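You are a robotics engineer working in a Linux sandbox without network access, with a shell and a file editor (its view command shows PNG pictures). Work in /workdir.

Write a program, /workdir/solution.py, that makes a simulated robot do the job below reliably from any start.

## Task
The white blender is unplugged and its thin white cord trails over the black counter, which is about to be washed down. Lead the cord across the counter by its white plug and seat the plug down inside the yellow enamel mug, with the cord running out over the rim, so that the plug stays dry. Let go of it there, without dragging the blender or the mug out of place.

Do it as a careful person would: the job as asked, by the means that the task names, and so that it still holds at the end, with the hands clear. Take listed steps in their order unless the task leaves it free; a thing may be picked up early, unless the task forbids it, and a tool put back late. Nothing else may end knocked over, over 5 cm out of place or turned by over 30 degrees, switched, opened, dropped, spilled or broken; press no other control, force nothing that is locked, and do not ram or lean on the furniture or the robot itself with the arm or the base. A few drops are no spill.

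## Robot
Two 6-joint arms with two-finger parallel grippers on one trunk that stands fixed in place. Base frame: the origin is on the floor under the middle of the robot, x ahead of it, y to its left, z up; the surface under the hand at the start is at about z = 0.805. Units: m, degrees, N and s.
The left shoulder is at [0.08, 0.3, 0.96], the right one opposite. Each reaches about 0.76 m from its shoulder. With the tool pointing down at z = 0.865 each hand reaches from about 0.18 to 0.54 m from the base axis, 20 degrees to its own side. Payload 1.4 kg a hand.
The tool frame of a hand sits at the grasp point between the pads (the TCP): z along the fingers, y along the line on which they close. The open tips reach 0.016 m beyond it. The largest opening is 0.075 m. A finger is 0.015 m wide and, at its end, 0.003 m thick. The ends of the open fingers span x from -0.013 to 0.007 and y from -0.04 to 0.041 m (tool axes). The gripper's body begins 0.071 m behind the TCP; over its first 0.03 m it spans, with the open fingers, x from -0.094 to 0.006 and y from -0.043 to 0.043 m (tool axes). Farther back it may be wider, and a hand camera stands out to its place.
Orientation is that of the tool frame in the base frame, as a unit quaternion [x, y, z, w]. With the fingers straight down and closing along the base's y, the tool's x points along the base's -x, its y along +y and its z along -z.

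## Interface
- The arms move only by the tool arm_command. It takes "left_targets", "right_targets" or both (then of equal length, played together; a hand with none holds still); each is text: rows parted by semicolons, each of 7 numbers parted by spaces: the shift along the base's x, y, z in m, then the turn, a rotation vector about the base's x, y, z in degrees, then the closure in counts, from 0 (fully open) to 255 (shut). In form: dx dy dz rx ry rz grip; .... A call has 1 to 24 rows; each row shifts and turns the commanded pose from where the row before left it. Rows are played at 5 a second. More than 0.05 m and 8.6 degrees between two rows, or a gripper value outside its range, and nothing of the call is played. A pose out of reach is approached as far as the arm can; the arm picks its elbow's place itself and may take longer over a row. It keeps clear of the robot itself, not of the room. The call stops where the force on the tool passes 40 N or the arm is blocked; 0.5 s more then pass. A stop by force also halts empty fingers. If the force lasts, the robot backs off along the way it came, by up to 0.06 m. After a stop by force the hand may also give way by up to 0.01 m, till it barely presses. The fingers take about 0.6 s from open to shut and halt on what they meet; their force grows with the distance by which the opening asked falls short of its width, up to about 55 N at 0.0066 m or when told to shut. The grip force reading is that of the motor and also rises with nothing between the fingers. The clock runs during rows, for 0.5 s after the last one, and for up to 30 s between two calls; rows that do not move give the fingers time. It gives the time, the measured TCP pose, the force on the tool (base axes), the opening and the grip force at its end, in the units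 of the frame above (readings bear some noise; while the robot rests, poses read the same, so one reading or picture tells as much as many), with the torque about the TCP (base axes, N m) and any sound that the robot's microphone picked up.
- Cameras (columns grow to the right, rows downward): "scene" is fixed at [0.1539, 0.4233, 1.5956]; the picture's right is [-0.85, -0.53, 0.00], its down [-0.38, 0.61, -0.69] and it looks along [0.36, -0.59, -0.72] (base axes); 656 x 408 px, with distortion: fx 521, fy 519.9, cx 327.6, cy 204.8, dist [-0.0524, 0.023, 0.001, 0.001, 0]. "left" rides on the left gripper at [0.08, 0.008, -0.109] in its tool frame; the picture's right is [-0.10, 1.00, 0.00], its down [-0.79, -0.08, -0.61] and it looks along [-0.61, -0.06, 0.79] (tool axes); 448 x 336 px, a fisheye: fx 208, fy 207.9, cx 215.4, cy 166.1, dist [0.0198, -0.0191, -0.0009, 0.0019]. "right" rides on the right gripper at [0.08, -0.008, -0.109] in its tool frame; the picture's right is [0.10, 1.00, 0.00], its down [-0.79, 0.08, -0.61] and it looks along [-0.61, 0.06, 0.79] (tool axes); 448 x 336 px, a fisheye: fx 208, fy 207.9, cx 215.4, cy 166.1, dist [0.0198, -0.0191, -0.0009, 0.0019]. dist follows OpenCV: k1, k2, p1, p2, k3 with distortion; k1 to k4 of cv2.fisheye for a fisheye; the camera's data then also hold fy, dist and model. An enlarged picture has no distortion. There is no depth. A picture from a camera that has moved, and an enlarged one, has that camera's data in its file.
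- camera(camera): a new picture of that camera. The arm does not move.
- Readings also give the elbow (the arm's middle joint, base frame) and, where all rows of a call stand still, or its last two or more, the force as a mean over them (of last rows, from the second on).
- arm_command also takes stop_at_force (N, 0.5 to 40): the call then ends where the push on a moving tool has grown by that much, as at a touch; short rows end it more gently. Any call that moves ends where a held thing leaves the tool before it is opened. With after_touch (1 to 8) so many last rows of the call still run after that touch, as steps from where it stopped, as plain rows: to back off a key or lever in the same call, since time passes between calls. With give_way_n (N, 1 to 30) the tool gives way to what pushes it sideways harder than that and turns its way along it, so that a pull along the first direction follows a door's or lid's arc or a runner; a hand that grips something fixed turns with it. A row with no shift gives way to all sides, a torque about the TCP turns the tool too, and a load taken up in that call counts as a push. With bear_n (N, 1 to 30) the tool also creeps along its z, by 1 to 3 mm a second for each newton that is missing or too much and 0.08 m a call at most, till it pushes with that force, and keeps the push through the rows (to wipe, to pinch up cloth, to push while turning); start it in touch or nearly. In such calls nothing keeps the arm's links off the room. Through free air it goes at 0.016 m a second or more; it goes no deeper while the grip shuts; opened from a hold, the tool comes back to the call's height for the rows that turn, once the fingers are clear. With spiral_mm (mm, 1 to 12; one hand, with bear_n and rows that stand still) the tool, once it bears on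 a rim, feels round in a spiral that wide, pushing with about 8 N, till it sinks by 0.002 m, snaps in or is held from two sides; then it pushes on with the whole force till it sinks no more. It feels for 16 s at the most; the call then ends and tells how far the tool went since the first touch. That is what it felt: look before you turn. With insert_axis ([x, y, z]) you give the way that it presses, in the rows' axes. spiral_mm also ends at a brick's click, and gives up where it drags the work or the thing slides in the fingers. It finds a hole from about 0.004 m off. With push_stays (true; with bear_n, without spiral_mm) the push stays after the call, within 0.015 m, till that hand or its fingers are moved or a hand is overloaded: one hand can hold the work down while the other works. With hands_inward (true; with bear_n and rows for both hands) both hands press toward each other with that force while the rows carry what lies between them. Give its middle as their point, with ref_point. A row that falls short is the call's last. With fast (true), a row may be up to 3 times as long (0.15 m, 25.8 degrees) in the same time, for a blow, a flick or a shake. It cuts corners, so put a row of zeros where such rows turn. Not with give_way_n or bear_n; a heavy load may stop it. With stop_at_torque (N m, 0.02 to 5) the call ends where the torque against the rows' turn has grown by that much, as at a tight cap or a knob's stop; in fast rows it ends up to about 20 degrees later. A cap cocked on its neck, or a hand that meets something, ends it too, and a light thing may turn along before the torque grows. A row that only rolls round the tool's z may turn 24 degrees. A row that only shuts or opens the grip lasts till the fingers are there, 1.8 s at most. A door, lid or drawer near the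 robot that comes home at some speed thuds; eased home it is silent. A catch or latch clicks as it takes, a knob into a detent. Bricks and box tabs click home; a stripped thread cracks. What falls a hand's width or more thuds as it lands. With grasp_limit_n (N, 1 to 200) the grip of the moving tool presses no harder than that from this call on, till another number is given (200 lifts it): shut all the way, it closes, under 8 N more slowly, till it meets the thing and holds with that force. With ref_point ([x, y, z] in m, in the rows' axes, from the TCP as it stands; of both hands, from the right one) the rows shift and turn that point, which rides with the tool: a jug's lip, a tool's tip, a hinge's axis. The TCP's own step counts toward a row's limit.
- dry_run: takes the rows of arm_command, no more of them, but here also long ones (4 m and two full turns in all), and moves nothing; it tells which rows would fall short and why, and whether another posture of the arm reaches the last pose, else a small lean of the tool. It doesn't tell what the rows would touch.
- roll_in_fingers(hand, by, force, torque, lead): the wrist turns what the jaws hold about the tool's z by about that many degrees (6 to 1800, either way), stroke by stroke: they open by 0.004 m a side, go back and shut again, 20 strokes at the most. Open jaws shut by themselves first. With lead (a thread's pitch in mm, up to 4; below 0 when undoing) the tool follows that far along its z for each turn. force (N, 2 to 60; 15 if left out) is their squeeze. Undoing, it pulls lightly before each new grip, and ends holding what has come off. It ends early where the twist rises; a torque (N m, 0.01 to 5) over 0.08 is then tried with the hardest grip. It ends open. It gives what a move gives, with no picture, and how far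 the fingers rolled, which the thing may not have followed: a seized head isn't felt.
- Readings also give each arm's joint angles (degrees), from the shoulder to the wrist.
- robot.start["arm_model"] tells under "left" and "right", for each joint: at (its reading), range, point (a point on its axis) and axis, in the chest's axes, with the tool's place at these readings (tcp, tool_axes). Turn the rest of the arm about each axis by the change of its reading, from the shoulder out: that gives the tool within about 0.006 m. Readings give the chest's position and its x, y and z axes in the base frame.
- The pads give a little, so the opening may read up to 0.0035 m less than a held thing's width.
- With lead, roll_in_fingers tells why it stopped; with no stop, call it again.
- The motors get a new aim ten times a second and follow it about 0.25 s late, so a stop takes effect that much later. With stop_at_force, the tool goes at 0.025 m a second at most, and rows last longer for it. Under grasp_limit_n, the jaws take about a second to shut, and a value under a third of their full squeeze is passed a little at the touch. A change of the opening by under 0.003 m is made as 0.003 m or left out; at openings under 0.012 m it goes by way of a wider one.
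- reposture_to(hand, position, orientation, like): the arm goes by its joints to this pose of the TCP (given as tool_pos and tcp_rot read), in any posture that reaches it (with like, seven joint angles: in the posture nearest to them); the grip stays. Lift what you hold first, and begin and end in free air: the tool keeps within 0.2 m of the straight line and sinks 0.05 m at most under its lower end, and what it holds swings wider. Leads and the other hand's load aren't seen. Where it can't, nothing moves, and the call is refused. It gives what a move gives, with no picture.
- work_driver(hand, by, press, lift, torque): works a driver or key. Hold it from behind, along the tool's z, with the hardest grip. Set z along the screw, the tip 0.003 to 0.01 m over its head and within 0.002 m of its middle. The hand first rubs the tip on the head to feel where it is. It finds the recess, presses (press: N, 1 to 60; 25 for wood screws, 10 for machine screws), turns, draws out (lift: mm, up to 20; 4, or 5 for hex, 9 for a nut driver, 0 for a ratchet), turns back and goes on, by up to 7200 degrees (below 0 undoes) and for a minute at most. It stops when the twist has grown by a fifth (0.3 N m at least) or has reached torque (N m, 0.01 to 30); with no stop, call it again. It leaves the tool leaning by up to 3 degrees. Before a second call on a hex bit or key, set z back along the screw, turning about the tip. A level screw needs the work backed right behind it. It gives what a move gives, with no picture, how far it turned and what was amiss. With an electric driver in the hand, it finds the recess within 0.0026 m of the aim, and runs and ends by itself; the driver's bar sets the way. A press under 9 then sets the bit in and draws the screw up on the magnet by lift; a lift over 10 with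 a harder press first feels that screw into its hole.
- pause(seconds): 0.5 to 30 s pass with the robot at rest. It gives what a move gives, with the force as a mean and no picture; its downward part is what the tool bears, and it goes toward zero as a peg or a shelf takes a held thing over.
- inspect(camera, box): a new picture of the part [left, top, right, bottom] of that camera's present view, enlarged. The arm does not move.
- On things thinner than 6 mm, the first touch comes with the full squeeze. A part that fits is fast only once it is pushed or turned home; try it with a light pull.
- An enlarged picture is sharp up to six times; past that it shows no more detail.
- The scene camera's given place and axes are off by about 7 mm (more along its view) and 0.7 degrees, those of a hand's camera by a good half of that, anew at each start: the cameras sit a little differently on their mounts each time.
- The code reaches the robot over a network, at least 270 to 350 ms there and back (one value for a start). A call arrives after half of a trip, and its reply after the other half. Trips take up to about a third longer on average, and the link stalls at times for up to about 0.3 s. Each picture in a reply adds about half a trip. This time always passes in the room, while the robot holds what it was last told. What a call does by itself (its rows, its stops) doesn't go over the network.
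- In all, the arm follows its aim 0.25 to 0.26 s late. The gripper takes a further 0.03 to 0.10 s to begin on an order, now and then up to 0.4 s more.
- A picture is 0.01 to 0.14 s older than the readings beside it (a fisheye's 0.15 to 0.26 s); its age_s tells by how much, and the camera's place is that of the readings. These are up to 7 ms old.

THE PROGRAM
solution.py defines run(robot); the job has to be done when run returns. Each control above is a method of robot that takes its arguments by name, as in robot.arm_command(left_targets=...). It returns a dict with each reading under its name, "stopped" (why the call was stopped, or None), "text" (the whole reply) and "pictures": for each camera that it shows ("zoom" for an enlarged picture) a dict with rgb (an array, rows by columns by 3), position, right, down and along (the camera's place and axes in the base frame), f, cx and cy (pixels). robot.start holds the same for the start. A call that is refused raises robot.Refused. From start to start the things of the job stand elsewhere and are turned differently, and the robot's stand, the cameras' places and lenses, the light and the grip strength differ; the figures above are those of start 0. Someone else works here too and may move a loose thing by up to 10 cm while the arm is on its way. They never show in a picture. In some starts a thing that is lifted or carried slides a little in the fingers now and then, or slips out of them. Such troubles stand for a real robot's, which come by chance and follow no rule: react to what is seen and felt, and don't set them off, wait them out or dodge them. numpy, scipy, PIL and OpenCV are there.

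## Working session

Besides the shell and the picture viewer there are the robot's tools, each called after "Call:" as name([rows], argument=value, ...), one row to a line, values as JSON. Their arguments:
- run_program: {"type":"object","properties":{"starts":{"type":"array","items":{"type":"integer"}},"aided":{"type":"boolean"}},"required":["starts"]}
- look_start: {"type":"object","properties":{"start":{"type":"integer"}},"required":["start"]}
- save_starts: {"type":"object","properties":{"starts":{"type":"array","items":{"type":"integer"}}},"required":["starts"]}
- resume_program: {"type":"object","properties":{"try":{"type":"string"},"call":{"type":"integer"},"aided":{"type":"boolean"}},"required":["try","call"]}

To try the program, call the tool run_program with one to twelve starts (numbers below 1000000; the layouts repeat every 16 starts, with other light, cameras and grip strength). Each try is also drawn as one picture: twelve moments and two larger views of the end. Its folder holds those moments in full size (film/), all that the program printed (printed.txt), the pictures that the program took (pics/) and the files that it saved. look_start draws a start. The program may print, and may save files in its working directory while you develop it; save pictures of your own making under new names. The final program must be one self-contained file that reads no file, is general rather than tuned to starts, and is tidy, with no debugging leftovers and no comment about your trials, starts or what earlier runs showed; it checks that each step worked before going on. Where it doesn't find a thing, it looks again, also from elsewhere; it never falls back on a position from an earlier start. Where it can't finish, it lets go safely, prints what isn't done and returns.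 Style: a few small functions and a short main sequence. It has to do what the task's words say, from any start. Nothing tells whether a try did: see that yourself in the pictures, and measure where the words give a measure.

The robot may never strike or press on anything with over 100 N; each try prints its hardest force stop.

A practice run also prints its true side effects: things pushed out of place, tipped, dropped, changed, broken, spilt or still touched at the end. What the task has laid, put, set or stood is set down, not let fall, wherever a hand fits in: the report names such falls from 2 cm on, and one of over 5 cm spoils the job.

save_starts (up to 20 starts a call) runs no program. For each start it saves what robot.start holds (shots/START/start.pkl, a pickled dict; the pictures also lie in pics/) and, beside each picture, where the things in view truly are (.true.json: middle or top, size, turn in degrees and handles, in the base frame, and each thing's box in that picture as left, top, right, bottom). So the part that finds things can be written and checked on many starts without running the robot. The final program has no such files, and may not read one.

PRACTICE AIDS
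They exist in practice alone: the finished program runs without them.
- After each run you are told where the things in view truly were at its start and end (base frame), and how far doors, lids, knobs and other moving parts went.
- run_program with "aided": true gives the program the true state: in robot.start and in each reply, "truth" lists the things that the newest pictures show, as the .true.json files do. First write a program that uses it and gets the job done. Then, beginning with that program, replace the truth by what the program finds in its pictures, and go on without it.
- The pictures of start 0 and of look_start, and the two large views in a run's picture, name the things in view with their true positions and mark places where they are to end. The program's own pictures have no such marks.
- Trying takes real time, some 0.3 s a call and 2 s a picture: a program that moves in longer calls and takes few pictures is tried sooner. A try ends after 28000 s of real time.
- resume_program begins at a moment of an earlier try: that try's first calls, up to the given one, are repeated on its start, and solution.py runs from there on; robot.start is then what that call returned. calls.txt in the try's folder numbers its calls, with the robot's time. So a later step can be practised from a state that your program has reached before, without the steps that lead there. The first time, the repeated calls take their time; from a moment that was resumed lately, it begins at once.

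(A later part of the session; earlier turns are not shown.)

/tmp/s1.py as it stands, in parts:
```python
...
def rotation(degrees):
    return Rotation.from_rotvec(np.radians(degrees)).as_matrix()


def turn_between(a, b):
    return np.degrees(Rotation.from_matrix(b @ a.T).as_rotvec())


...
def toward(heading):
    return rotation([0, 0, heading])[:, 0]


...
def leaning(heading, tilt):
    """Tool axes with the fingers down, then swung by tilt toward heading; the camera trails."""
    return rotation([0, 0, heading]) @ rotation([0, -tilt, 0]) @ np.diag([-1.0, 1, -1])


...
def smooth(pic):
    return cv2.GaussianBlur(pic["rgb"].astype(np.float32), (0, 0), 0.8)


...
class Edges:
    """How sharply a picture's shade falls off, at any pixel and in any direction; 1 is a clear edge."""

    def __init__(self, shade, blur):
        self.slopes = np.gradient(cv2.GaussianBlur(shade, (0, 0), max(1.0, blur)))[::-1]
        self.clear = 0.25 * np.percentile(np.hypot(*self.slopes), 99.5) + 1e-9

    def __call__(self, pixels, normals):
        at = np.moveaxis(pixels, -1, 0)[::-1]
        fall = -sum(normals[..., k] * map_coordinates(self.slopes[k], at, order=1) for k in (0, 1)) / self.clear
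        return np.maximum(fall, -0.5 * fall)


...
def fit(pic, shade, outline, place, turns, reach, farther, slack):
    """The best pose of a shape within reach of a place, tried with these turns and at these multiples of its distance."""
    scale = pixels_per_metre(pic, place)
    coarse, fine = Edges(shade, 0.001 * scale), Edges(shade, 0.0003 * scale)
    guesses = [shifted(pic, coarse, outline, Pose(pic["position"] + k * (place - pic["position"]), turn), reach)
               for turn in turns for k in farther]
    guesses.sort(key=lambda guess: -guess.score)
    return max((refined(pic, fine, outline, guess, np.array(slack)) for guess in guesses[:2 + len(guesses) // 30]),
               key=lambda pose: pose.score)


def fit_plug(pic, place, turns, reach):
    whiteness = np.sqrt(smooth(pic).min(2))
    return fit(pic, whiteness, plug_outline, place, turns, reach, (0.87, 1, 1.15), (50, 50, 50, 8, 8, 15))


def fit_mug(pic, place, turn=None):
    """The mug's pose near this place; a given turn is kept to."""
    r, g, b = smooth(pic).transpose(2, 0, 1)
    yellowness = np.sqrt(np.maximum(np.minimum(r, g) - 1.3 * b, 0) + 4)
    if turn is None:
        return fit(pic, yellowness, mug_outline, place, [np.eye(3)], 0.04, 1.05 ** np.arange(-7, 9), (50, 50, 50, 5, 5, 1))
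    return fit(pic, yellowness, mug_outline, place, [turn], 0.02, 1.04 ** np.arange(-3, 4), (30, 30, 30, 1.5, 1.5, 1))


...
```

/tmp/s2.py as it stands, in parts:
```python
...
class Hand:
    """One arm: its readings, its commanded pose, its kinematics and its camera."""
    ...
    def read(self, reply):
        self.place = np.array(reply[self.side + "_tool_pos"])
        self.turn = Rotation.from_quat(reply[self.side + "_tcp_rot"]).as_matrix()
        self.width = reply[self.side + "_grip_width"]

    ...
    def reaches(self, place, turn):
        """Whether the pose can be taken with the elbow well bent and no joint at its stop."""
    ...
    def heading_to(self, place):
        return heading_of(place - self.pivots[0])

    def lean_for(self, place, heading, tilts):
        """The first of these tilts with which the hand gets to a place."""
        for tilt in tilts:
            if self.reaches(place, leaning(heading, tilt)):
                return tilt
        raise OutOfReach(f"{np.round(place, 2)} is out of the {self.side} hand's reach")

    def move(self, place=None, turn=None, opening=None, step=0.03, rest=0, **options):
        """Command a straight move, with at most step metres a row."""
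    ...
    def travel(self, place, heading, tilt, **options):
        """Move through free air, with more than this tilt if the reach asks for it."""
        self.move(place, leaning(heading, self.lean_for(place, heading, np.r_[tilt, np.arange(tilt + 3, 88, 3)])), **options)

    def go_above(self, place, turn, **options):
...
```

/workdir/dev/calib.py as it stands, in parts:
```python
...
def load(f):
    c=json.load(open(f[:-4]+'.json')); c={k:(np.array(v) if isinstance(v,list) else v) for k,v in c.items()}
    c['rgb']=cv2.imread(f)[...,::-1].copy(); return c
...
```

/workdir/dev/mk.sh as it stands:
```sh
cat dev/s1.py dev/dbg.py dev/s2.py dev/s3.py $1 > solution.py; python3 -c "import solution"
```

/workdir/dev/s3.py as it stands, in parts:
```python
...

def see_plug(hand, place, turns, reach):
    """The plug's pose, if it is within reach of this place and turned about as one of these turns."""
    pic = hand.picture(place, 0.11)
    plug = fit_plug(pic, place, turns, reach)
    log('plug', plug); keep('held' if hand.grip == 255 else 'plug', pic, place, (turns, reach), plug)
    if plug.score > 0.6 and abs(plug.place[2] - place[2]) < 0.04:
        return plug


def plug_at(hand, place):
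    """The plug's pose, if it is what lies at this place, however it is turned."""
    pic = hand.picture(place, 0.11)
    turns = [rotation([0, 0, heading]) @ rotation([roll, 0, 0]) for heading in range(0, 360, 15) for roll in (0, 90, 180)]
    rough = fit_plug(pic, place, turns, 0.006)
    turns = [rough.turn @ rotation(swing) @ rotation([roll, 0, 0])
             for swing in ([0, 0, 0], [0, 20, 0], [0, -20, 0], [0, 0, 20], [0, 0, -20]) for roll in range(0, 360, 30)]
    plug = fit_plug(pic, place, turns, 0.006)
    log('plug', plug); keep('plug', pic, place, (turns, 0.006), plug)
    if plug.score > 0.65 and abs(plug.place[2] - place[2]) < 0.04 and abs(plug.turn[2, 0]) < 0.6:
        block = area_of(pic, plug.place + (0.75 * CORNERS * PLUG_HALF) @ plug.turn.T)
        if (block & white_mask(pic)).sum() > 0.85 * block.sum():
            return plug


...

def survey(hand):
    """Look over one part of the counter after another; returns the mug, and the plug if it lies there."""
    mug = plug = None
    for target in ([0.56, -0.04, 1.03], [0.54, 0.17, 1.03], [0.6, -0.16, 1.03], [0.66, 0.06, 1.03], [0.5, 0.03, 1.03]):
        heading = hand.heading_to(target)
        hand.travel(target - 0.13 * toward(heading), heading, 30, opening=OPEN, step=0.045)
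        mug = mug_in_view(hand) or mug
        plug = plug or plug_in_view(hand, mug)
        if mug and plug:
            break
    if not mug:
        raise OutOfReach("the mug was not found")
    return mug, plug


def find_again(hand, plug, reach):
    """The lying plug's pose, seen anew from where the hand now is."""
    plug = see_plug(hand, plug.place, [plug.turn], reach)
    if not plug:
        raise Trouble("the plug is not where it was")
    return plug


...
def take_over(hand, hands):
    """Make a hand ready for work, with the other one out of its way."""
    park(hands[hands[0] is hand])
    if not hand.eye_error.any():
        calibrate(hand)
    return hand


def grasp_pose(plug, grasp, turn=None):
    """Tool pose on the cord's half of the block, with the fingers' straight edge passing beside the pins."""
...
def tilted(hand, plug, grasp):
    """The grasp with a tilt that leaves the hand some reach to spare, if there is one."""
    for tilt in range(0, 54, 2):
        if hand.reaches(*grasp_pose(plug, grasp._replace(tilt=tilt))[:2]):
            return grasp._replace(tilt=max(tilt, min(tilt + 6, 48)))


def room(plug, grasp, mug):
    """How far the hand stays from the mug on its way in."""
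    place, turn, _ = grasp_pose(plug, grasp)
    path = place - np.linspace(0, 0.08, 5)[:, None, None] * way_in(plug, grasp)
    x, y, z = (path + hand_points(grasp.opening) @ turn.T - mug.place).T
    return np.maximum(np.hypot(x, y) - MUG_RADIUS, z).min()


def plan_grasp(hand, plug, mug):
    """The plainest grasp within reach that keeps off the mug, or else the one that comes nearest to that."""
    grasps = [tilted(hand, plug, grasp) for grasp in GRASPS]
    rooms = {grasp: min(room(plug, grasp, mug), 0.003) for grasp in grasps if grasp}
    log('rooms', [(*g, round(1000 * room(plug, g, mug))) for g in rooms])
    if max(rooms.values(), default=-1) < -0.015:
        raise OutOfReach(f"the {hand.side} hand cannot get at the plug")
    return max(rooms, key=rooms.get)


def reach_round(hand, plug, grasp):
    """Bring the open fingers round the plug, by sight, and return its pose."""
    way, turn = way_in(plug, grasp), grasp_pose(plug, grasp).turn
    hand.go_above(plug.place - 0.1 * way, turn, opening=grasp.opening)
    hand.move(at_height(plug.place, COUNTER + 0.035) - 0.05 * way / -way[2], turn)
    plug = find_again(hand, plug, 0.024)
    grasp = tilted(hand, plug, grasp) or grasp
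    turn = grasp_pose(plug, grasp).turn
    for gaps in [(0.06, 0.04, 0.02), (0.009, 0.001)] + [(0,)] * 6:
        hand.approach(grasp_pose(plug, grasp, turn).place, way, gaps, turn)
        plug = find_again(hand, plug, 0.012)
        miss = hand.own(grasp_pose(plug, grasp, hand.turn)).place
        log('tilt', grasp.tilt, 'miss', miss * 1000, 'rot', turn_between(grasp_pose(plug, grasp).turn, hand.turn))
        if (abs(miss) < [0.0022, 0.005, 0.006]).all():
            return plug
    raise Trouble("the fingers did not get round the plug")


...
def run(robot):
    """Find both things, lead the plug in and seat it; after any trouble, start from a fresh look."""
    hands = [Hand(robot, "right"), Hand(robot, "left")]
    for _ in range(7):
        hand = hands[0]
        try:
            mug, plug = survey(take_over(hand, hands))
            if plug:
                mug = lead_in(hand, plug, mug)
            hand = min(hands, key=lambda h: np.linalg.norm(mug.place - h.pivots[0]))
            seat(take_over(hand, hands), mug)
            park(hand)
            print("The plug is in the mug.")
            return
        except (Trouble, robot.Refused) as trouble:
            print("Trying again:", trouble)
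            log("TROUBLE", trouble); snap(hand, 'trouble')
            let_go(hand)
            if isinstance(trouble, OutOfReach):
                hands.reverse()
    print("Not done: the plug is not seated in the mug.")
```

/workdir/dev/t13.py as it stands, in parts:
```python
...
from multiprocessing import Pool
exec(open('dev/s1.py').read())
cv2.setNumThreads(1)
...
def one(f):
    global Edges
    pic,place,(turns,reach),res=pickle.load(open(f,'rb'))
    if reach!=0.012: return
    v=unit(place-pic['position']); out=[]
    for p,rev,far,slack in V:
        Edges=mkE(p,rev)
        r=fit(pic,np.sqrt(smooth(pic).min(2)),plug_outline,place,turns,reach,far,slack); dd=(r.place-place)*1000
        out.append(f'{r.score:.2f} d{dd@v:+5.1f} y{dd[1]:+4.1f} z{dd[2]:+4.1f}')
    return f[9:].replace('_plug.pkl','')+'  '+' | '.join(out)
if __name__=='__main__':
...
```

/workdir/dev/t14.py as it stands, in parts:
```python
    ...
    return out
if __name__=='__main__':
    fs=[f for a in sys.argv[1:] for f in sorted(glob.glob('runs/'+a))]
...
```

View /workdir/viz/a.png

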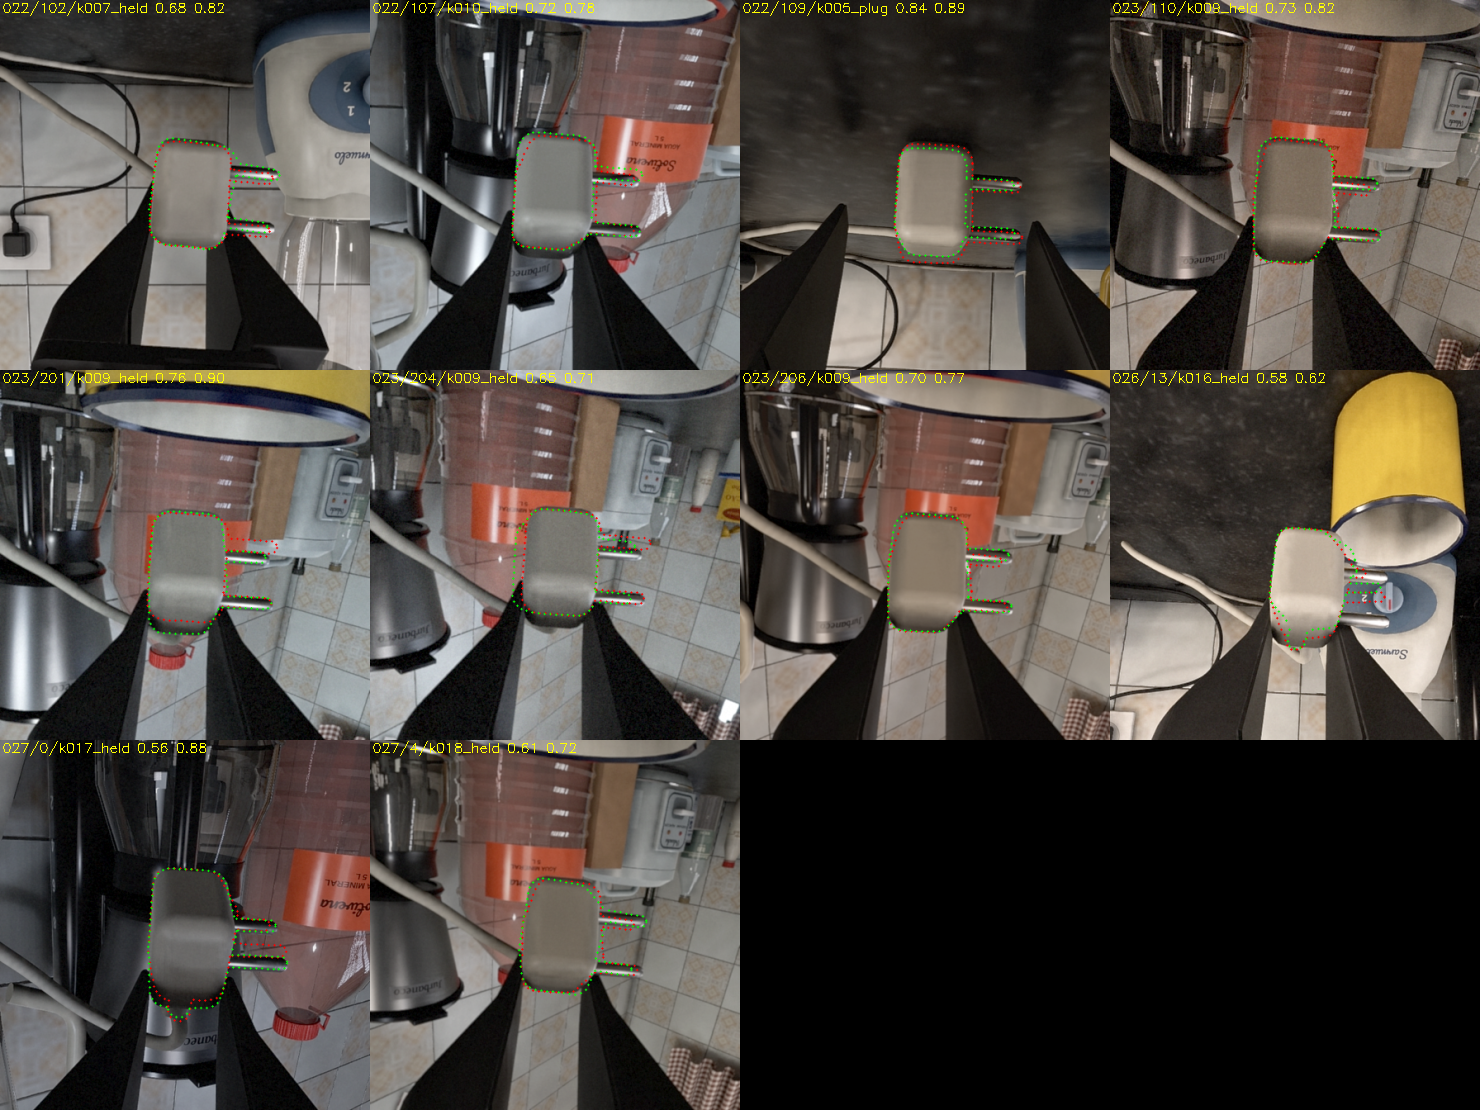

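```bash
cd /workdir && python3 - <<'E'
def sub(p,a,b):
    s=open(p).read(); assert s.count(a)==1,(p,a); open(p,'w').write(s.replace(a,b))
p='dev/s1.py'
sub(p,"np.hypot(*self.slopes), 99.5)","np.hypot(*self.slopes), 99)")
sub(p,"np.maximum(fall, -0.5 * fall)","np.maximum(fall, -0.8 * fall)")
sub(p,'''    """How sharply a picture's shade falls off, at any pixel and in any direction; 1 is a clear edge."""''',
'''    """How sharply a picture's shade changes, at any pixel and in any direction; 1 is a clear falling edge."""''')
sub(p,'''    """The best pose of a shape within reach of a place, tried with these turns and at these multiples of its distance."""''',
'''    """The best pose of a shape within reach of a place, tried with these turns and multiples of its distance."""''')
sub(p,'''def fit_plug(pic, place, turns, reach):
    whiteness = np.sqrt(smooth(pic).min(2))
    return fit(pic, whiteness, plug_outline, place, turns, reach, (0.87, 1, 1.15), (50, 50, 50, 8, 8, 15))
''','''def fit_plug(pic, place, turns, reach, known=False):
    """The plug's pose near this place; if its distance and turn are known, they are kept to."""
    farther, slack = ([1], (2, 2, 2, 3, 3, 3)) if known else ([0.87, 1, 1.15], (50, 50, 50, 8, 8, 15))
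    return fit(pic, np.sqrt(smooth(pic).min(2)), plug_outline, place, turns, reach, farther, slack)
''')
sub(p,'''        return fit(pic, yellowness, mug_outline, place, [np.eye(3)], 0.04, 1.05 ** np.arange(-7, 9), (50, 50, 50, 5, 5, 1))
    return fit(pic, yellowness, mug_outline, place, [turn], 0.02, 1.04 ** np.arange(-3, 4), (30, 30, 30, 1.5, 1.5, 1))
''','''        turn, reach, farther, slack = np.eye(3), 0.04, 1.05 ** np.arange(-7, 9), (50, 50, 50, 5, 5, 1)
    else:
        reach, farther, slack = 0.02, 1.04 ** np.arange(-3, 4), (30, 30, 30, 1.5, 1.5, 1)
    return fit(pic, yellowness, mug_outline, place, [turn], reach, farther, slack)
''')
p='dev/s2.py'
sub(p,'''        self.move(place, leaning(heading, self.lean_for(place, heading, np.r_[tilt, np.arange(tilt + 3, 88, 3)])), **options)
''','''        tilts = np.r_[tilt, np.arange(tilt + 3, 88, 3)]
        self.move(place, leaning(heading, self.lean_for(place, heading, tilts)), **options)
''')
p='dev/s3.py'
sub(p,"def see_plug(hand, place, turns, reach):","def see_plug(hand, place, turns, reach, known=False):")
sub(p,"    plug = fit_plug(pic, place, turns, reach)\n","    plug = fit_plug(pic, place, turns, reach, known)\n")
sub(p,'''    turns = [rotation([0, 0, heading]) @ rotation([roll, 0, 0]) for heading in range(0, 360, 15) for roll in (0, 90, 180)]
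''','''    turns = [rotation([0, 0, heading]) @ rotation([roll, 0, 0])
             for heading in range(0, 360, 15) for roll in (0, 90, 180)]
''')
sub(p,"def find_again(hand, plug, reach):","def find_again(hand, plug, reach, known=False):")
sub(p,"[plug.turn], reach)","[plug.turn], reach, known)")
sub(p,"find_again(hand, plug, 0.012)","find_again(hand, plug, 0.012, known=True)")
sub(p,"def survey(hand):","def survey(hand, swing):")
sub(p,"        heading = hand.heading_to(target)\n","        heading = hand.heading_to(target) + swing\n")
sub(p,"    for _ in range(7):\n        hand = hands[0]","    for swing in (0, 0, -20, 20, 0, -20, 20):\n        hand = hands[0]")
sub(p,"survey(take_over(hand, hands))","survey(take_over(hand, hands), swing)")
E
cat dev/slip.py dev/x8.py; grep -v appr runs/027_start8/log.txt | cut -c1-140 | sed -n 8,34p
```

```text
_run=run
def run(robot):
    T={t['name']:t for t in robot.start['truth']}
    m=T.get('enamel mug'); key=m and tuple(np.round(m['centre'][:2],2))
    rng=np.random.default_rng(int(robot.start['pictures']['scene']['rgb'].sum()))
    f=rng.choice(FRACS); done=[]
    mv=Hand.move
    def move(self,place=None,turn=None,*a,**k):
        if not done and self.grip==255 and self.width>0.015 and place is not None and np.linalg.norm((place-self.aim.place)[:2])>0.03:
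            done.append(1)
            if f>1: mv(self,place,turn,*a,**k); mv(self,self.aim.place+(f-1)*toward(self.heading_to(place)),step=0.01)
            else: mv(self,self.aim.place+f*(place-self.aim.place),rotation(f*turn_between(self.aim.turn,turn))@self.aim.turn,*a,**k)
            mv(self,opening=0.045,rest=3); mv(self,opening=0,rest=3)
            self.aim=Pose(self.place,self.turn); print('SLIP',f,np.round(self.place,3)); log('SLIP',f)
            raise Trouble('the held thing left the tool')
        return mv(self,place,turn,*a,**k)
    Hand.move=move
    _run(robot)
FRACS=[1.0]
_run=run
def run(robot):
    T={t['name']:t for t in robot.start['truth']}
    m=T.get('enamel mug'); key=m and tuple(np.round(m['centre'][:2],2))
    rng=np.random.default_rng(int(robot.start['pictures']['scene']['rgb'].sum()))
    f=rng.choice(FRACS); done=[]
    mv=Hand.move
    def move(self,place=None,turn=None,*a,**k):
        if not done and self.grip==255 and self.width>0.015 and place is not None and np.linalg.norm((place-self.aim.place)[:2])>0.03:
            done.append(1)
            if f>1: mv(self,place,turn,*a,**k); mv(self,self.aim.place+(f-1)*toward(self.heading_to(place)),step=0.01)
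            else: mv(self,self.aim.place+f*(place-self.aim.place),rotation(f*turn_between(self.aim.turn,turn))@self.aim.turn,*a,**k)
            mv(self,opening=0.045,rest=3); mv(self,opening=0,rest=3)
            self.aim=Pose(self.place,self.turn); print('SLIP',f,np.round(self.place,3)); log('SLIP',f)
            raise Trouble('the held thing left the tool')
        return mv(self,place,turn,*a,**k)
    Hand.move=move
    _run(robot)
plug [ 0.551 -0.114  0.819] [ 1.  1. -4.] 0.98
tilt 24 miss [-0.5  0.9  0.1] rot [-0.6 -0.1 -0.4]
shut 0.0234
plug [ 0.544 -0.117  0.834] [ 0.  2. -5.] 0.95
held [14.8 -0.3  7.6] slid [ 1.3  0.  -1.5] [0.5 0.3 0.1] 0.0234
plug [ 0.547 -0.116  0.941] [ 0. -2. -5.] 0.90
held [15.8 -0.6  7.6] slid [ 0.9 -0.2 -0. ] [-0.6  4.8 -0.3] 0.0234
SLIP 1.0
TROUBLE the held thing left the tool
SNAP trouble [ 0.576 -0.023  0.962] [0. 0. 0.] 0.0 | ([0.54, -0.058, 0.83], [0.802, 0.858]) ([0.614, 0.001, 0.845], -136.0, 0)
mug [0.621 0.001 0.878] [ 2.  1. -0.] 0.88
plug [ 0.528 -0.072  0.825] [ 52. -11.   6.] 0.73
rooms [(0.075, 0, 36, 28), (0.046, 0, 36, 30), (0.046, 22, 22, 21), (0.046, -22, 48, 31)]
plug [ 0.562 -0.069  0.828] [ 54. -15.   7.] 0.35
TROUBLE the plug is not where it was
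SNAP trouble [ 0.457 -0.074  0.899] [-1.5 -1.8  9.1] 0.0749 | ([0.54, -0.058, 0.83], [0.802, 0.858]) ([0.614, 0.001, 0.845], -136.0, 0)
mug [0.62  0.001 0.877] [2. 1. 0.] 0.88
plug [ 0.528 -0.072  0.824] [ 52. -12.   6.] 0.73
rooms [(0.075, 0, 36, 27), (0.046, 0, 36, 30), (0.046, 22, 20, 19), (0.046, -22, 48, 30)]
plug [ 0.55  -0.067  0.833] [59. -8.  3.] 0.35
TROUBLE the plug is not where it was
SNAP trouble [ 0.455 -0.073  0.9  ] [-2.4 -1.3  9.8] 0.0749 | ([0.54, -0.058, 0.83], [0.802, 0.858]) ([0.614, 0.001, 0.845], -136.0, 0)
mug [0.62  0.001 0.877] [2. 1. 0.] 0.88
plug [ 0.528 -0.072  0.825] [ 51. -12.   5.] 0.72
rooms [(0.075, 0, 36, 27), (0.046, 0, 36, 30), (0.046, 22, 22, 20), (0.046, -22, 48, 30)]
plug [ 0.578 -0.072  0.819] [ 51. -20.   4.] 0.46
TROUBLE the plug is not where it was
```

```bash
cd /workdir && cat > dev/t17.py <<'E'
import pickle,glob,sys,time
from multiprocessing import Pool
exec(open('dev/s1.py').read())
cv2.setNumThreads(1)
np.set_printoptions(precision=0,suppress=True,linewidth=200)
def search(pic,place,rolls1,swings,step,twice):
    turns=[rotation([0,0,h])@rotation([r,0,0]) for h in range(0,360,15) for r in rolls1]
    plug=fit_plug(pic,place,turns,0.006)
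    for _ in range(twice):
        turns=[plug.turn@rotation(s)@rotation([r,0,0]) for s in swings for r in range(0,360,step)]
        plug=fit_plug(pic,place,turns,0.006)
    return plug
S5=([0,0,0],[0,20,0],[0,-20,0],[0,0,20],[0,0,-20])
S9=[[0,a,b] for a in(-20,0,20) for b in(-20,0,20)]
V=[((0,90,180),S5,30,1),((0,90,180),S5,30,2),((0,90,180,235,305),S5,30,1),((0,90,180),S9,20,1),((0,90,180,235,305),S9,20,1)]
def one(f):
    pic,place,(turns,reach),res=pickle.load(open(f,'rb'))
    if reach!=0.006 or res[2]<.55 or res[2]>.9: return
    out=[]
    for v in V:
        t=time.time(); r=search(pic,place,*v); out.append(f'{r.score:.2f} {turn_between(np.eye(3),r.turn)} {time.time()-t:.0f}s')
    return f[5:].replace('_plug.pkl','')+'  '+' | '.join(out)
if __name__=='__main__':
    fs=[f for a in sys.argv[1:] for f in sorted(glob.glob('runs/'+a))]
    for l in Pool(2).map(one,fs,1):
        if l: print(l)
E
python3 dev/t17.py '027_start8/k01*_plug.pkl' '027_start[0-79]*/k*_plug.pkl' '026_start*/k*_plug.pkl'
```

```text
027_start8/k012  0.74 [ 52. -12.   6.] 1s | 0.74 [ 51. -13.   6.] 2s | 0.73 [ 51. -12.   6.] 1s | 0.90 [-20. -46. -19.] 2s | 0.90 [-19. -46. -19.] 2s
027_start8/k015  0.73 [ 51. -12.   5.] 1s | 0.73 [ 51. -13.   5.] 2s | 0.73 [ 51. -12.   5.] 1s | 0.90 [-19. -46. -19.] 2s | 0.90 [-19. -46. -19.] 2s
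027_start8/k018  0.76 [ 51. -12.   6.] 1s | 0.75 [ 51. -12.   5.] 2s | 0.74 [ 51. -11.   5.] 1s | 0.89 [-19. -46. -19.] 2s | 0.89 [-20. -46. -19.] 2s
026_start8/k009  0.77 [55.  0.  7.] 1s | 0.77 [55.  0.  7.] 2s | 0.76 [55. -1.  7.] 1s | 0.77 [55.  1.  7.] 2s | 0.89 [-20. -57. -24.] 2s
026_start8/k012  0.79 [56. -4.  7.] 1s | 0.79 [55.  1.  7.] 2s | 0.79 [55.  1.  7.] 1s | 0.79 [55.  1.  7.] 2s | 0.91 [-20. -57. -24.] 2s
026_start8/k015  0.77 [55. -0.  7.] 1s | 0.77 [55. -0.  7.] 2s | 0.75 [55. -2.  7.] 1s | 0.78 [55.  0.  7.] 2s | 0.89 [-20. -57. -24.] 2s
026_start8/k017  0.56 [   0. -145.   38.] 1s | 0.59 [   0. -144.   38.] 1s | 0.55 [-42. 134. -85.] 1s | 0.54 [ -8.   3. 159.] 2s | 0.55 [-42. 134. -85.] 2s
026_start8/k023  0.79 [78.  4. 21.] 1s | 0.79 [77.  5. 20.] 2s | 0.79 [77.  5. 20.] 2s | 0.80 [77.  4. 20.] 2s | 0.84 [-19. -56. -22.] 2s
026_start8/k026  0.78 [54. -0.  6.] 1s | 0.79 [54. -1.  6.] 2s | 0.77 [54.  0.  6.] 1s | 0.78 [54. -1.  6.] 2s | 0.91 [-20. -57. -24.] 2s
026_start8/k034  0.80 [78.  3. 21.] 1s | 0.80 [78.  3. 21.] 1s | 0.79 [78.  4. 20.] 1s | 0.80 [78.  3. 21.] 2s | 0.81 [77.  3. 20.] 2s
026_start8/k037  0.77 [55. -4.  7.] 1s | 0.76 [55. -1.  7.] 1s | 0.76 [55. -1.  7.] 1s | 0.77 [55. -0.  6.] 2s | 0.83 [-20. -56. -24.] 2s
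026_start8/k045  0.78 [78.  4. 20.] 1s | 0.76 [78.  4. 20.] 1s | 0.78 [77.  4. 20.] 1s | 0.78 [77.  4. 20.] 2s | 0.78 [77.  4. 20.] 2s
```

```bash
cd /workdir && python3 - <<'E'
def sub(p,a,b):
    s=open(p).read(); assert s.count(a)==1,(p,a); open(p,'w').write(s.replace(a,b))
p='dev/s3.py'
sub(p,"for roll in (0, 90, 180)]","for roll in (0, 90, 180, 235, 305)]")
sub(p,'''    turns = [rough.turn @ rotation(swing) @ rotation([roll, 0, 0])
             for swing in ([0, 0, 0], [0, 20, 0], [0, -20, 0], [0, 0, 20], [0, 0, -20]) for roll in range(0, 360, 30)]
''','''    turns = [rough.turn @ rotation([0, pitch, swing]) @ rotation([roll, 0, 0])
             for pitch in (-20, 0, 20) for swing in (-20, 0, 20) for roll in range(0, 360, 20)]
''')
sub(p,"abs(plug.turn[2, 0]) < 0.6:","-0.6 < plug.turn[2, 0] < 0.92:")
sub(p,'''    for tilt in range(0, 54, 2):
        if hand.reaches(*grasp_pose(plug, grasp._replace(tilt=tilt))[:2]):
            return grasp._replace(tilt=max(tilt, min(tilt + 6, 48)))
''','''    most = 48 - np.degrees(np.arcsin(max(0, plug.turn[2, 0])))
    for tilt in np.arange(min(0, most), most + 6, 2):
        if hand.reaches(*grasp_pose(plug, grasp._replace(tilt=tilt))[:2]):
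            return grasp._replace(tilt=max(tilt, min(tilt + 6, most)))
''')
sub(p,"[(*g, round(1000 * room(plug, g, mug))) for g in rooms]","[(g[0], g[1], round(g[2]), round(1000 * room(plug, g, mug))) for g in rooms]")
E
cat > dev/t18.py <<'E'
import pickle,glob,sys,time
from multiprocessing import Pool
exec(open('dev/s1.py').read()); exec(open('dev/s3.py').read())
log=keep=lambda *a:None
cv2.setNumThreads(1)
np.set_printoptions(precision=0,suppress=True,linewidth=200)
class H:
    def __init__(s,p): s.p=p
    def picture(s,*a): return s.p
def one(f):
    pic,place,(turns,reach),res=pickle.load(open(f,'rb'))
    if reach!=0.006: return
    r=plug_at(H(pic),place)
    if (r is None)!=(res[2]<.65) or (r and np.linalg.norm(turn_between(r.turn,res[1]))>8):
        return f'{f[5:]} old {res[2]:.2f} {turn_between(np.eye(3),res[1])} new '+(f'{r.score:.2f} {turn_between(np.eye(3),r.turn)}' if r else 'None')
    return ''
if __name__=='__main__':
    fs=[f for a in sys.argv[1:] for f in sorted(glob.glob('runs/'+a))]
    R=[l for l in Pool(2).map(one,fs,1) if l is not None]; print(len(R)); print('\n'.join(l for l in R if l))
E
python3 dev/t18.py '02[2-7]_start*/k*_plug.pkl'; sh dev/mk.sh dev/x8.py
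```

```text
124
026_start8/k009_plug.pkl old 0.67 [-124.   -8.   -4.] new 0.89 [-20. -57. -24.]
026_start8/k012_plug.pkl old 0.68 [-123.   -9.   -4.] new 0.91 [-20. -57. -24.]
026_start8/k015_plug.pkl old 0.65 [-123.   -8.   -4.] new 0.89 [-20. -57. -24.]
026_start8/k023_plug.pkl old 0.74 [-102.  -20.    8.] new 0.84 [-19. -56. -22.]
026_start8/k026_plug.pkl old 0.63 [-124.   -8.   -5.] new 0.91 [-20. -57. -24.]
026_start8/k034_plug.pkl old 0.74 [-103.  -20.    8.] new 0.81 [77.  3. 20.]
026_start8/k037_plug.pkl old 0.64 [-124.   -8.   -4.] new 0.83 [-20. -56. -24.]
026_start8/k045_plug.pkl old 0.73 [-103.  -20.    7.] new 0.78 [77.  4. 20.]
027_start8/k009_plug.pkl old 0.73 [ 52. -11.   6.] new 0.89 [-20. -46. -19.]
027_start8/k012_plug.pkl old 0.73 [ 52. -12.   6.] new 0.90 [-19. -46. -19.]
027_start8/k015_plug.pkl old 0.72 [ 51. -12.   5.] new 0.90 [-19. -46. -19.]
027_start8/k018_plug.pkl old 0.73 [ 51. -11.   6.] new 0.89 [-20. -46. -19.]
027_start8/k021_plug.pkl old 0.72 [ 51. -12.   6.] new 0.89 [-19. -46. -19.]
027_start8/k024_plug.pkl old 0.72 [ 51. -11.   5.] new 0.90 [-19. -46. -19.]
```

Call:
run_program(starts=[8,310], aided=true)

```text
start 8: the program ran to its end; ended at 140 s after 89 calls; force stops 0; side effects: none; picture: runs/030_start8/film.png
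truly, at the start (base frame, m): blender plug middle [0.55, -0.102, 0.822], turned -78.0 degrees; enamel mug middle [0.613, -0.001, 0.845], turned -134.0 degrees; slice of bread middle [0.449, -0.52, 0.825]; corner cupboard door bolt middle [0.372, 0.26, 0.657], slid to 0.0 (shut 0.0, open 0.03); slice of bread middle [0.449, -0.52, 0.812]; corner cupboard latch middle [0.37, 0.183, 0.604], turned to -0.0 degrees (shut 0.0, open 90.0); coffee maker switch middle [0.7, 0.264, 0.821], turned to -12.0 degrees (shut -12.0, open 12.0); aluminium beaker middle [0.52, -0.635, 0.86], turned -90.0 degrees; sandwich press switch middle [0.629, -0.58, 0.833], turned to -7.0 degrees (shut -7.0, open 7.0); coffee carafe middle [0.762, 0.261, 0.904], turned -144.0 degrees; sandwich press plate middle [0.743, -0.47, 0.898], turned to -0.0 degrees (shut 0.0, open 100.0); blender dial middle [0.703, 0.051, 0.872], turned to 0.0 degrees (shut 0.0, open 100.0); sandwich press middle [0.766, -0.47, 0.839], turned -90.0 degrees; aluminium beaker middle [0.51, -0.72, 0.86], turned -90.0 degrees; coffee maker middle [0.81, 0.279, 0.955], turned -82.0 degrees; blender cord middle [0.71, -0.004, 0.831]
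truly, at the end (base frame, m): blender plug middle [0.621, 0.006, 0.833], turned 150.0 degrees; enamel mug middle [0.612, -0.003, 0.845], turned -130.0 degrees; slice of bread middle [0.449, -0.52, 0.825]; slice of bread middle [0.449, -0.52, 0.812]; aluminium beaker middle [0.52, -0.635, 0.86], turned -90.0 degrees; aluminium beaker middle [0.51, -0.72, 0.86], turned -90.0 degrees; sandwich press switch middle [0.629, -0.58, 0.833], turned to -7.0 degrees (shut -7.0, open 7.0); lid middle [0.795, 0.497, 1.155], turned -84.0 degrees; sandwich press plate middle [0.743, -0.47, 0.898], turned to -0.0 degrees (shut 0.0, open 100.0)
truly, parts that move: corner cupboard door bolt slides from 0 (shut) to 30 (open) mm: 0 at the start, 0 to 0 on the way, 0 at the end; corner cupboard latch turns from 0 (shut) to 90 (open) degrees: -0 at the start, -0 to -0 on the way, -0 at the end; coffee maker switch turns from -12 (shut) to 12 (open) degrees: -12 at the start, -12 to -12 on the way, -12 at the end; sandwich press switch turns from -7 (shut) to 7 (open) degrees: -7 at the start, -7 to -7 on the way, -7 at the end; sandwich press plate turns from 0 (shut) to 100 (open) degrees: -0 at the start, -0 to -0 on the way, -0 at the end; blender dial turns from 0 (shut) to 100 (open) degrees: 0 at the start, 0 to 0 on the way, 0 at the end; blender rotor turns from 0 (shut) to 360 (open) degrees: 0 at the start, 0 to 0 on the way, 0 at the end; coffee maker lid turns from 0 (shut) to 93 (open) degrees: -0 at the start, -0 to -0 on the way, -0 at the end
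SLIP 1.0 [ 0.574 -0.023  0.96 ]
Trying again: the held thing left the tool
The plug is in the mug.

start 310: the program ran to its end; ended at 410 s after 268 calls; force stops 0; side effects: blender plug was dropped, not set down; picture: runs/030_start310/film.png
truly, at the start (base frame, m): blender plug middle [0.65, -0.053, 0.822], turned 95.0 degrees; enamel mug middle [0.569, 0.177, 0.845], turned 3.0 degrees; slice of bread middle [0.549, -0.47, 0.825]; slice of bread middle [0.549, -0.47, 0.812]; corner cupboard door bolt middle [0.472, 0.31, 0.657], slid to 0.0 (shut 0.0, open 0.03); corner cupboard latch middle [0.47, 0.233, 0.604], turned to -0.0 degrees (shut 0.0, open 90.0); aluminium beaker middle [0.62, -0.585, 0.86], turned -90.0 degrees; coffee maker switch middle [0.8, 0.314, 0.821], turned to -12.0 degrees (shut -12.0, open 12.0); sandwich press switch middle [0.729, -0.53, 0.833], turned to -7.0 degrees (shut -7.0, open 7.0); aluminium beaker middle [0.61, -0.67, 0.86], turned -90.0 degrees
truly, at the end (base frame, m): blender plug middle [0.439, 0.102, 0.763], turned -150.0 degrees; enamel mug middle [0.569, 0.177, 0.845], turned 3.0 degrees; blender dial middle [0.803, 0.101, 0.872], turned to 0.0 degrees (shut 0.0, open 100.0); blender cord middle [0.755, 0.005, 0.812]; corner cupboard door bolt middle [0.472, 0.31, 0.657], slid to 0.0 (shut 0.0, open 0.03); coffee maker switch middle [0.8, 0.314, 0.821], turned to -12.0 degrees (shut -12.0, open 12.0); slice of bread middle [0.549, -0.47, 0.825]; corner cupboard latch middle [0.47, 0.233, 0.604], turned to -0.0 degrees (shut 0.0, open 90.0); slice of bread middle [0.549, -0.47, 0.812]; coffee carafe middle [0.862, 0.311, 0.904], turned -144.0 degrees; blender rotor middle [0.9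, 0.115, 0.987], turned to 0.0 degrees (shut 0.0, open 360.0); blender middle [0.9, 0.115, 0.893], turned -82.0 degrees; blender jug middle [0.897, 0.145, 1.079], turned 96.0 degrees; aluminium beaker middle [0.62, -0.585, 0.86], turned -90.0 degrees; aluminium beaker middle [0.61, -0.67, 0.86], turned -90.0 degrees
truly, parts that move: corner cupboard door bolt slides from 0 (shut) to 30 (open) mm: 0 at the start, 0 to 0 on the way, 0 at the end; corner cupboard latch turns from 0 (shut) to 90 (open) degrees: -0 at the start, -0 to -0 on the way, -0 at the end; coffee maker switch turns from -12 (shut) to 12 (open) degrees: -12 at the start, -12 to -12 on the way, -12 at the end; sandwich press switch turns from -7 (shut) to 7 (open) degrees: -7 at the start, -7 to -7 on the way, -7 at the end; blender dial turns from 0 (shut) to 100 (open) degrees: 0 at the start, 0 to 0 on the way, 0 at the end; blender rotor turns from 0 (shut) to 360 (open) degrees: 0 at the start, 0 to 0 on the way, 0 at the end; sandwich press plate turns from 0 (shut) to 100 (open) degrees: -0 at the start, -0 to -0 on the way, -0 at the end; coffee maker lid turns from 0 (shut) to 93 (open) degrees: -0 at the start, -0 to -0 on the way, -0 at the end
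SLIP 1.0 [0.495 0.124 0.961]
Trying again: the held thing left the tool
Trying again: the plug is not in the mug
Trying again: the plug is not in the mug
Trying again: the plug is not in the mug
Trying again: the plug is not in the mug
Trying again: the plug is not in the mug
Trying again: the plug is not in the mug
Not done: the plug is not seated in the mug.
```

View /workdir/runs/030_start310/film.png

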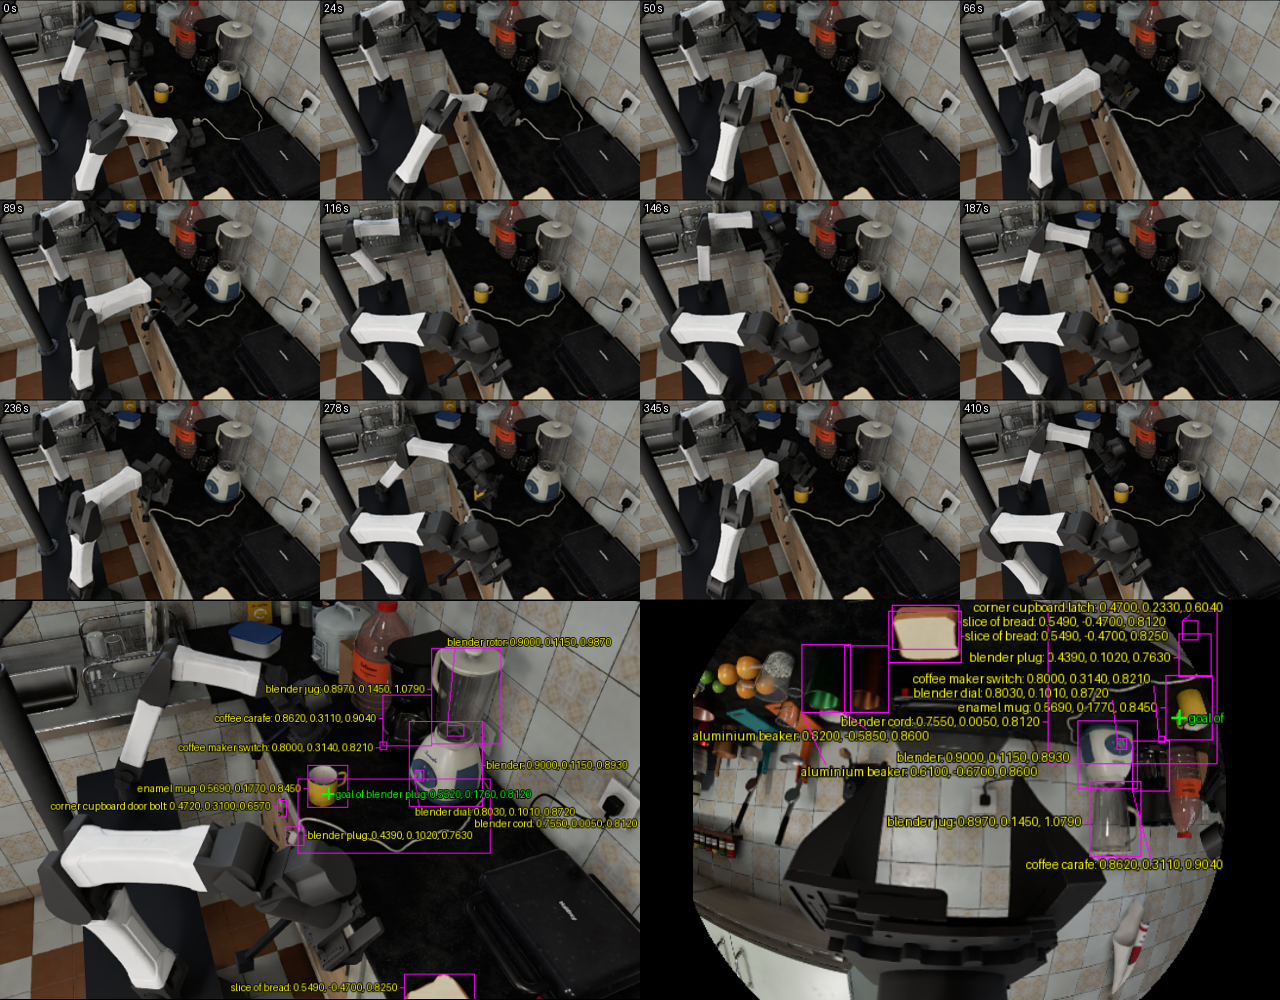

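```bash
cd /workdir && sed -n 14,34p runs/028_start306/calls.txt | tr '\n' ';'; echo; sed -n 14,36p runs/028_start305/calls.txt | tr '\n' ';'; echo; grep -v appr runs/030_start310/log.txt | cut -c1-140 | head -22; grep -v appr runs/030_start8/log.txt | cut -c1-140 | sed -n 15,32p
```

```text
14 22.7 s arm_command;15 24.4 s arm_command;16 24.7 s inspect;17 26.4 s arm_command;18 27.8 s arm_command;19 28.1 s inspect;20 29.5 s arm_command;21 29.9 s inspect;22 33.7 s arm_command;23 35.8 s arm_command;24 36.1 s inspect;25 39.1 s arm_command;26 40.5 s arm_command;27 42.3 s arm_command;28 44.3 s arm_command;29 45.4 s arm_command;30 47.4 s arm_command;31 47.7 s camera;32 48.2 s inspect;33 49.1 s camera;34 49.6 s inspect;
14 22.8 s arm_command;15 24.5 s arm_command;16 24.8 s inspect;17 26.6 s arm_command;18 28.0 s arm_command;19 28.4 s inspect;20 29.9 s arm_command;21 30.4 s inspect;22 34.1 s arm_command;23 36.3 s arm_command;24 36.6 s inspect;25 39.6 s arm_command;26 40.0 s inspect;27 44.1 s arm_command;28 44.4 s inspect;29 46.9 s arm_command;30 47.2 s inspect;31 47.8 s inspect;32 49.6 s arm_command;33 50.8 s arm_command;34 52.1 s arm_command;35 53.5 s arm_command;36 55.2 s arm_command;
cal right [-0.3  0.6  2. ]
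mug [0.53  0.161 0.861] [-2.  1.  0.] 0.94
plug [ 0.643 -0.07   0.804] [-3.  1.  2.] 0.98
rooms [(0.075, 0, 48, 131), (0.046, 0, 48, 143), (0.046, 22, 44, 174)]
plug [ 0.65  -0.07   0.806] [-4.  1.  2.] 0.98
plug [ 0.654 -0.069  0.812] [-3.  3.  0.] 0.86
tilt 48.0 miss [-6.8  0.8 19.9] rot [ 0.1 -3.2  1.1]
plug [ 0.656 -0.068  0.814] [-3.  1. -1.] 0.74
tilt 48.0 miss [-3.4 -0.1 -0.9] rot [-0.3 -1.1  1.8]
plug [ 0.656 -0.068  0.814] [-3.  2. -0.] 0.78
tilt 48.0 miss [ 1.5 -0.8  0.4] rot [-0.  -2.6  1.7]
shut 0.0232
plug [ 0.647 -0.069  0.83 ] [-5.  4. -0.] 0.88
held [18.8 -0.2 -6.8] slid [ 1.7  0.4 -6.1] [ 0.4  0.7 -0.9] 0.0232
plug [ 0.648 -0.069  0.94 ] [-2. -1. -1.] 0.96
held [20.1  0.1 -7.2] slid [ 1.3  0.3 -0.4] [ 0.6  2.6 -0.4] 0.0232
SLIP 1.0
TROUBLE the held thing left the tool
SNAP trouble [0.495 0.124 0.961] [0.  0.  0.1] 0.0 | ([0.439, 0.102, 0.763], [0.738, 0.788]) ([0.569, 0.177, 0.845], 3.0, 0)
mug [0.531 0.159 0.863] [-1.  1. -0.] 0.93
plug [0.425 0.06  0.749] [ -62. -136.  -98.] 0.57
plug [0.698 0.08  0.872] [  -6.    7. -101.] 0.51
SLIP 1.0
TROUBLE the held thing left the tool
SNAP trouble [ 0.574 -0.023  0.96 ] [0.  0.  0.1] 0.0 | ([0.555, -0.043, 0.829], [0.803, 0.855]) ([0.613, -0.001, 0.845], -134.0, 0)
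mug [ 0.62  -0.     0.876] [ 2.  2. -0.] 0.76
plug [ 0.543 -0.057  0.822] [-20. -56. -25.] 0.90
rooms [(0.075, 0, -11, 5), (0.046, 0, -11, 14), (0.046, 22, -11, 29)]
plug [ 0.558 -0.061  0.826] [-22. -60. -26.] 0.86
plug [ 0.559 -0.059  0.827] [-28. -63. -26.] 0.88
tilt -14.829382794324111 miss [-3.1  6.2 17.7] rot [4.4 0.9 2.8]
plug [ 0.561 -0.06   0.827] [-31. -62. -29.] 0.83
tilt -14.829382794324111 miss [-0.7  0.8  2.6] rot [5.8 0.8 6.8]
shut 0.0234
plug [ 0.56  -0.061  0.844] [-31. -62. -31.] 0.84
held [ 5.6 -0.6 14.4] slid [-1.3  3.   0. ] [-0.3 -0.1  3.4] 0.0234
plug [ 0.553 -0.054  0.948] [-22. -59. -32.] 0.79
held [12.9 -0.9  6. ] slid [ 7.4 -0.3 -8.4] [-4.7  9.9 -0.9] 0.0234
mug [0.621 0.008 0.88 ] [ 3.  1. -0.] 0.92
plug [0.624 0.009 0.951] [ 23. -83.  16.] 0.81
```

```bash
cd /workdir && cat > dev/x9.py <<'E'
_run=run; _survey=survey; _lean=Hand.lean_for
def run(robot):
    global survey
    T={t['name']:t for t in robot.start['truth']}
    rng=np.random.default_rng(int(robot.start['pictures']['scene']['rgb'].sum()))
    n=[0]
    def sv(hand,swing):
        mug,plug=_survey(hand,swing); n[0]+=1
        if n[0]==1:
            a=rng.uniform(0,360); r=rng.uniform(.05,.1); print('MUG OFF',round(a),round(r,3))
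            mug=mug._replace(place=mug.place+r*toward(a))
        return mug,plug
    survey=sv
    _run(robot)
E
sh dev/mk.sh dev/x9.py
```

```text
(no output)
```

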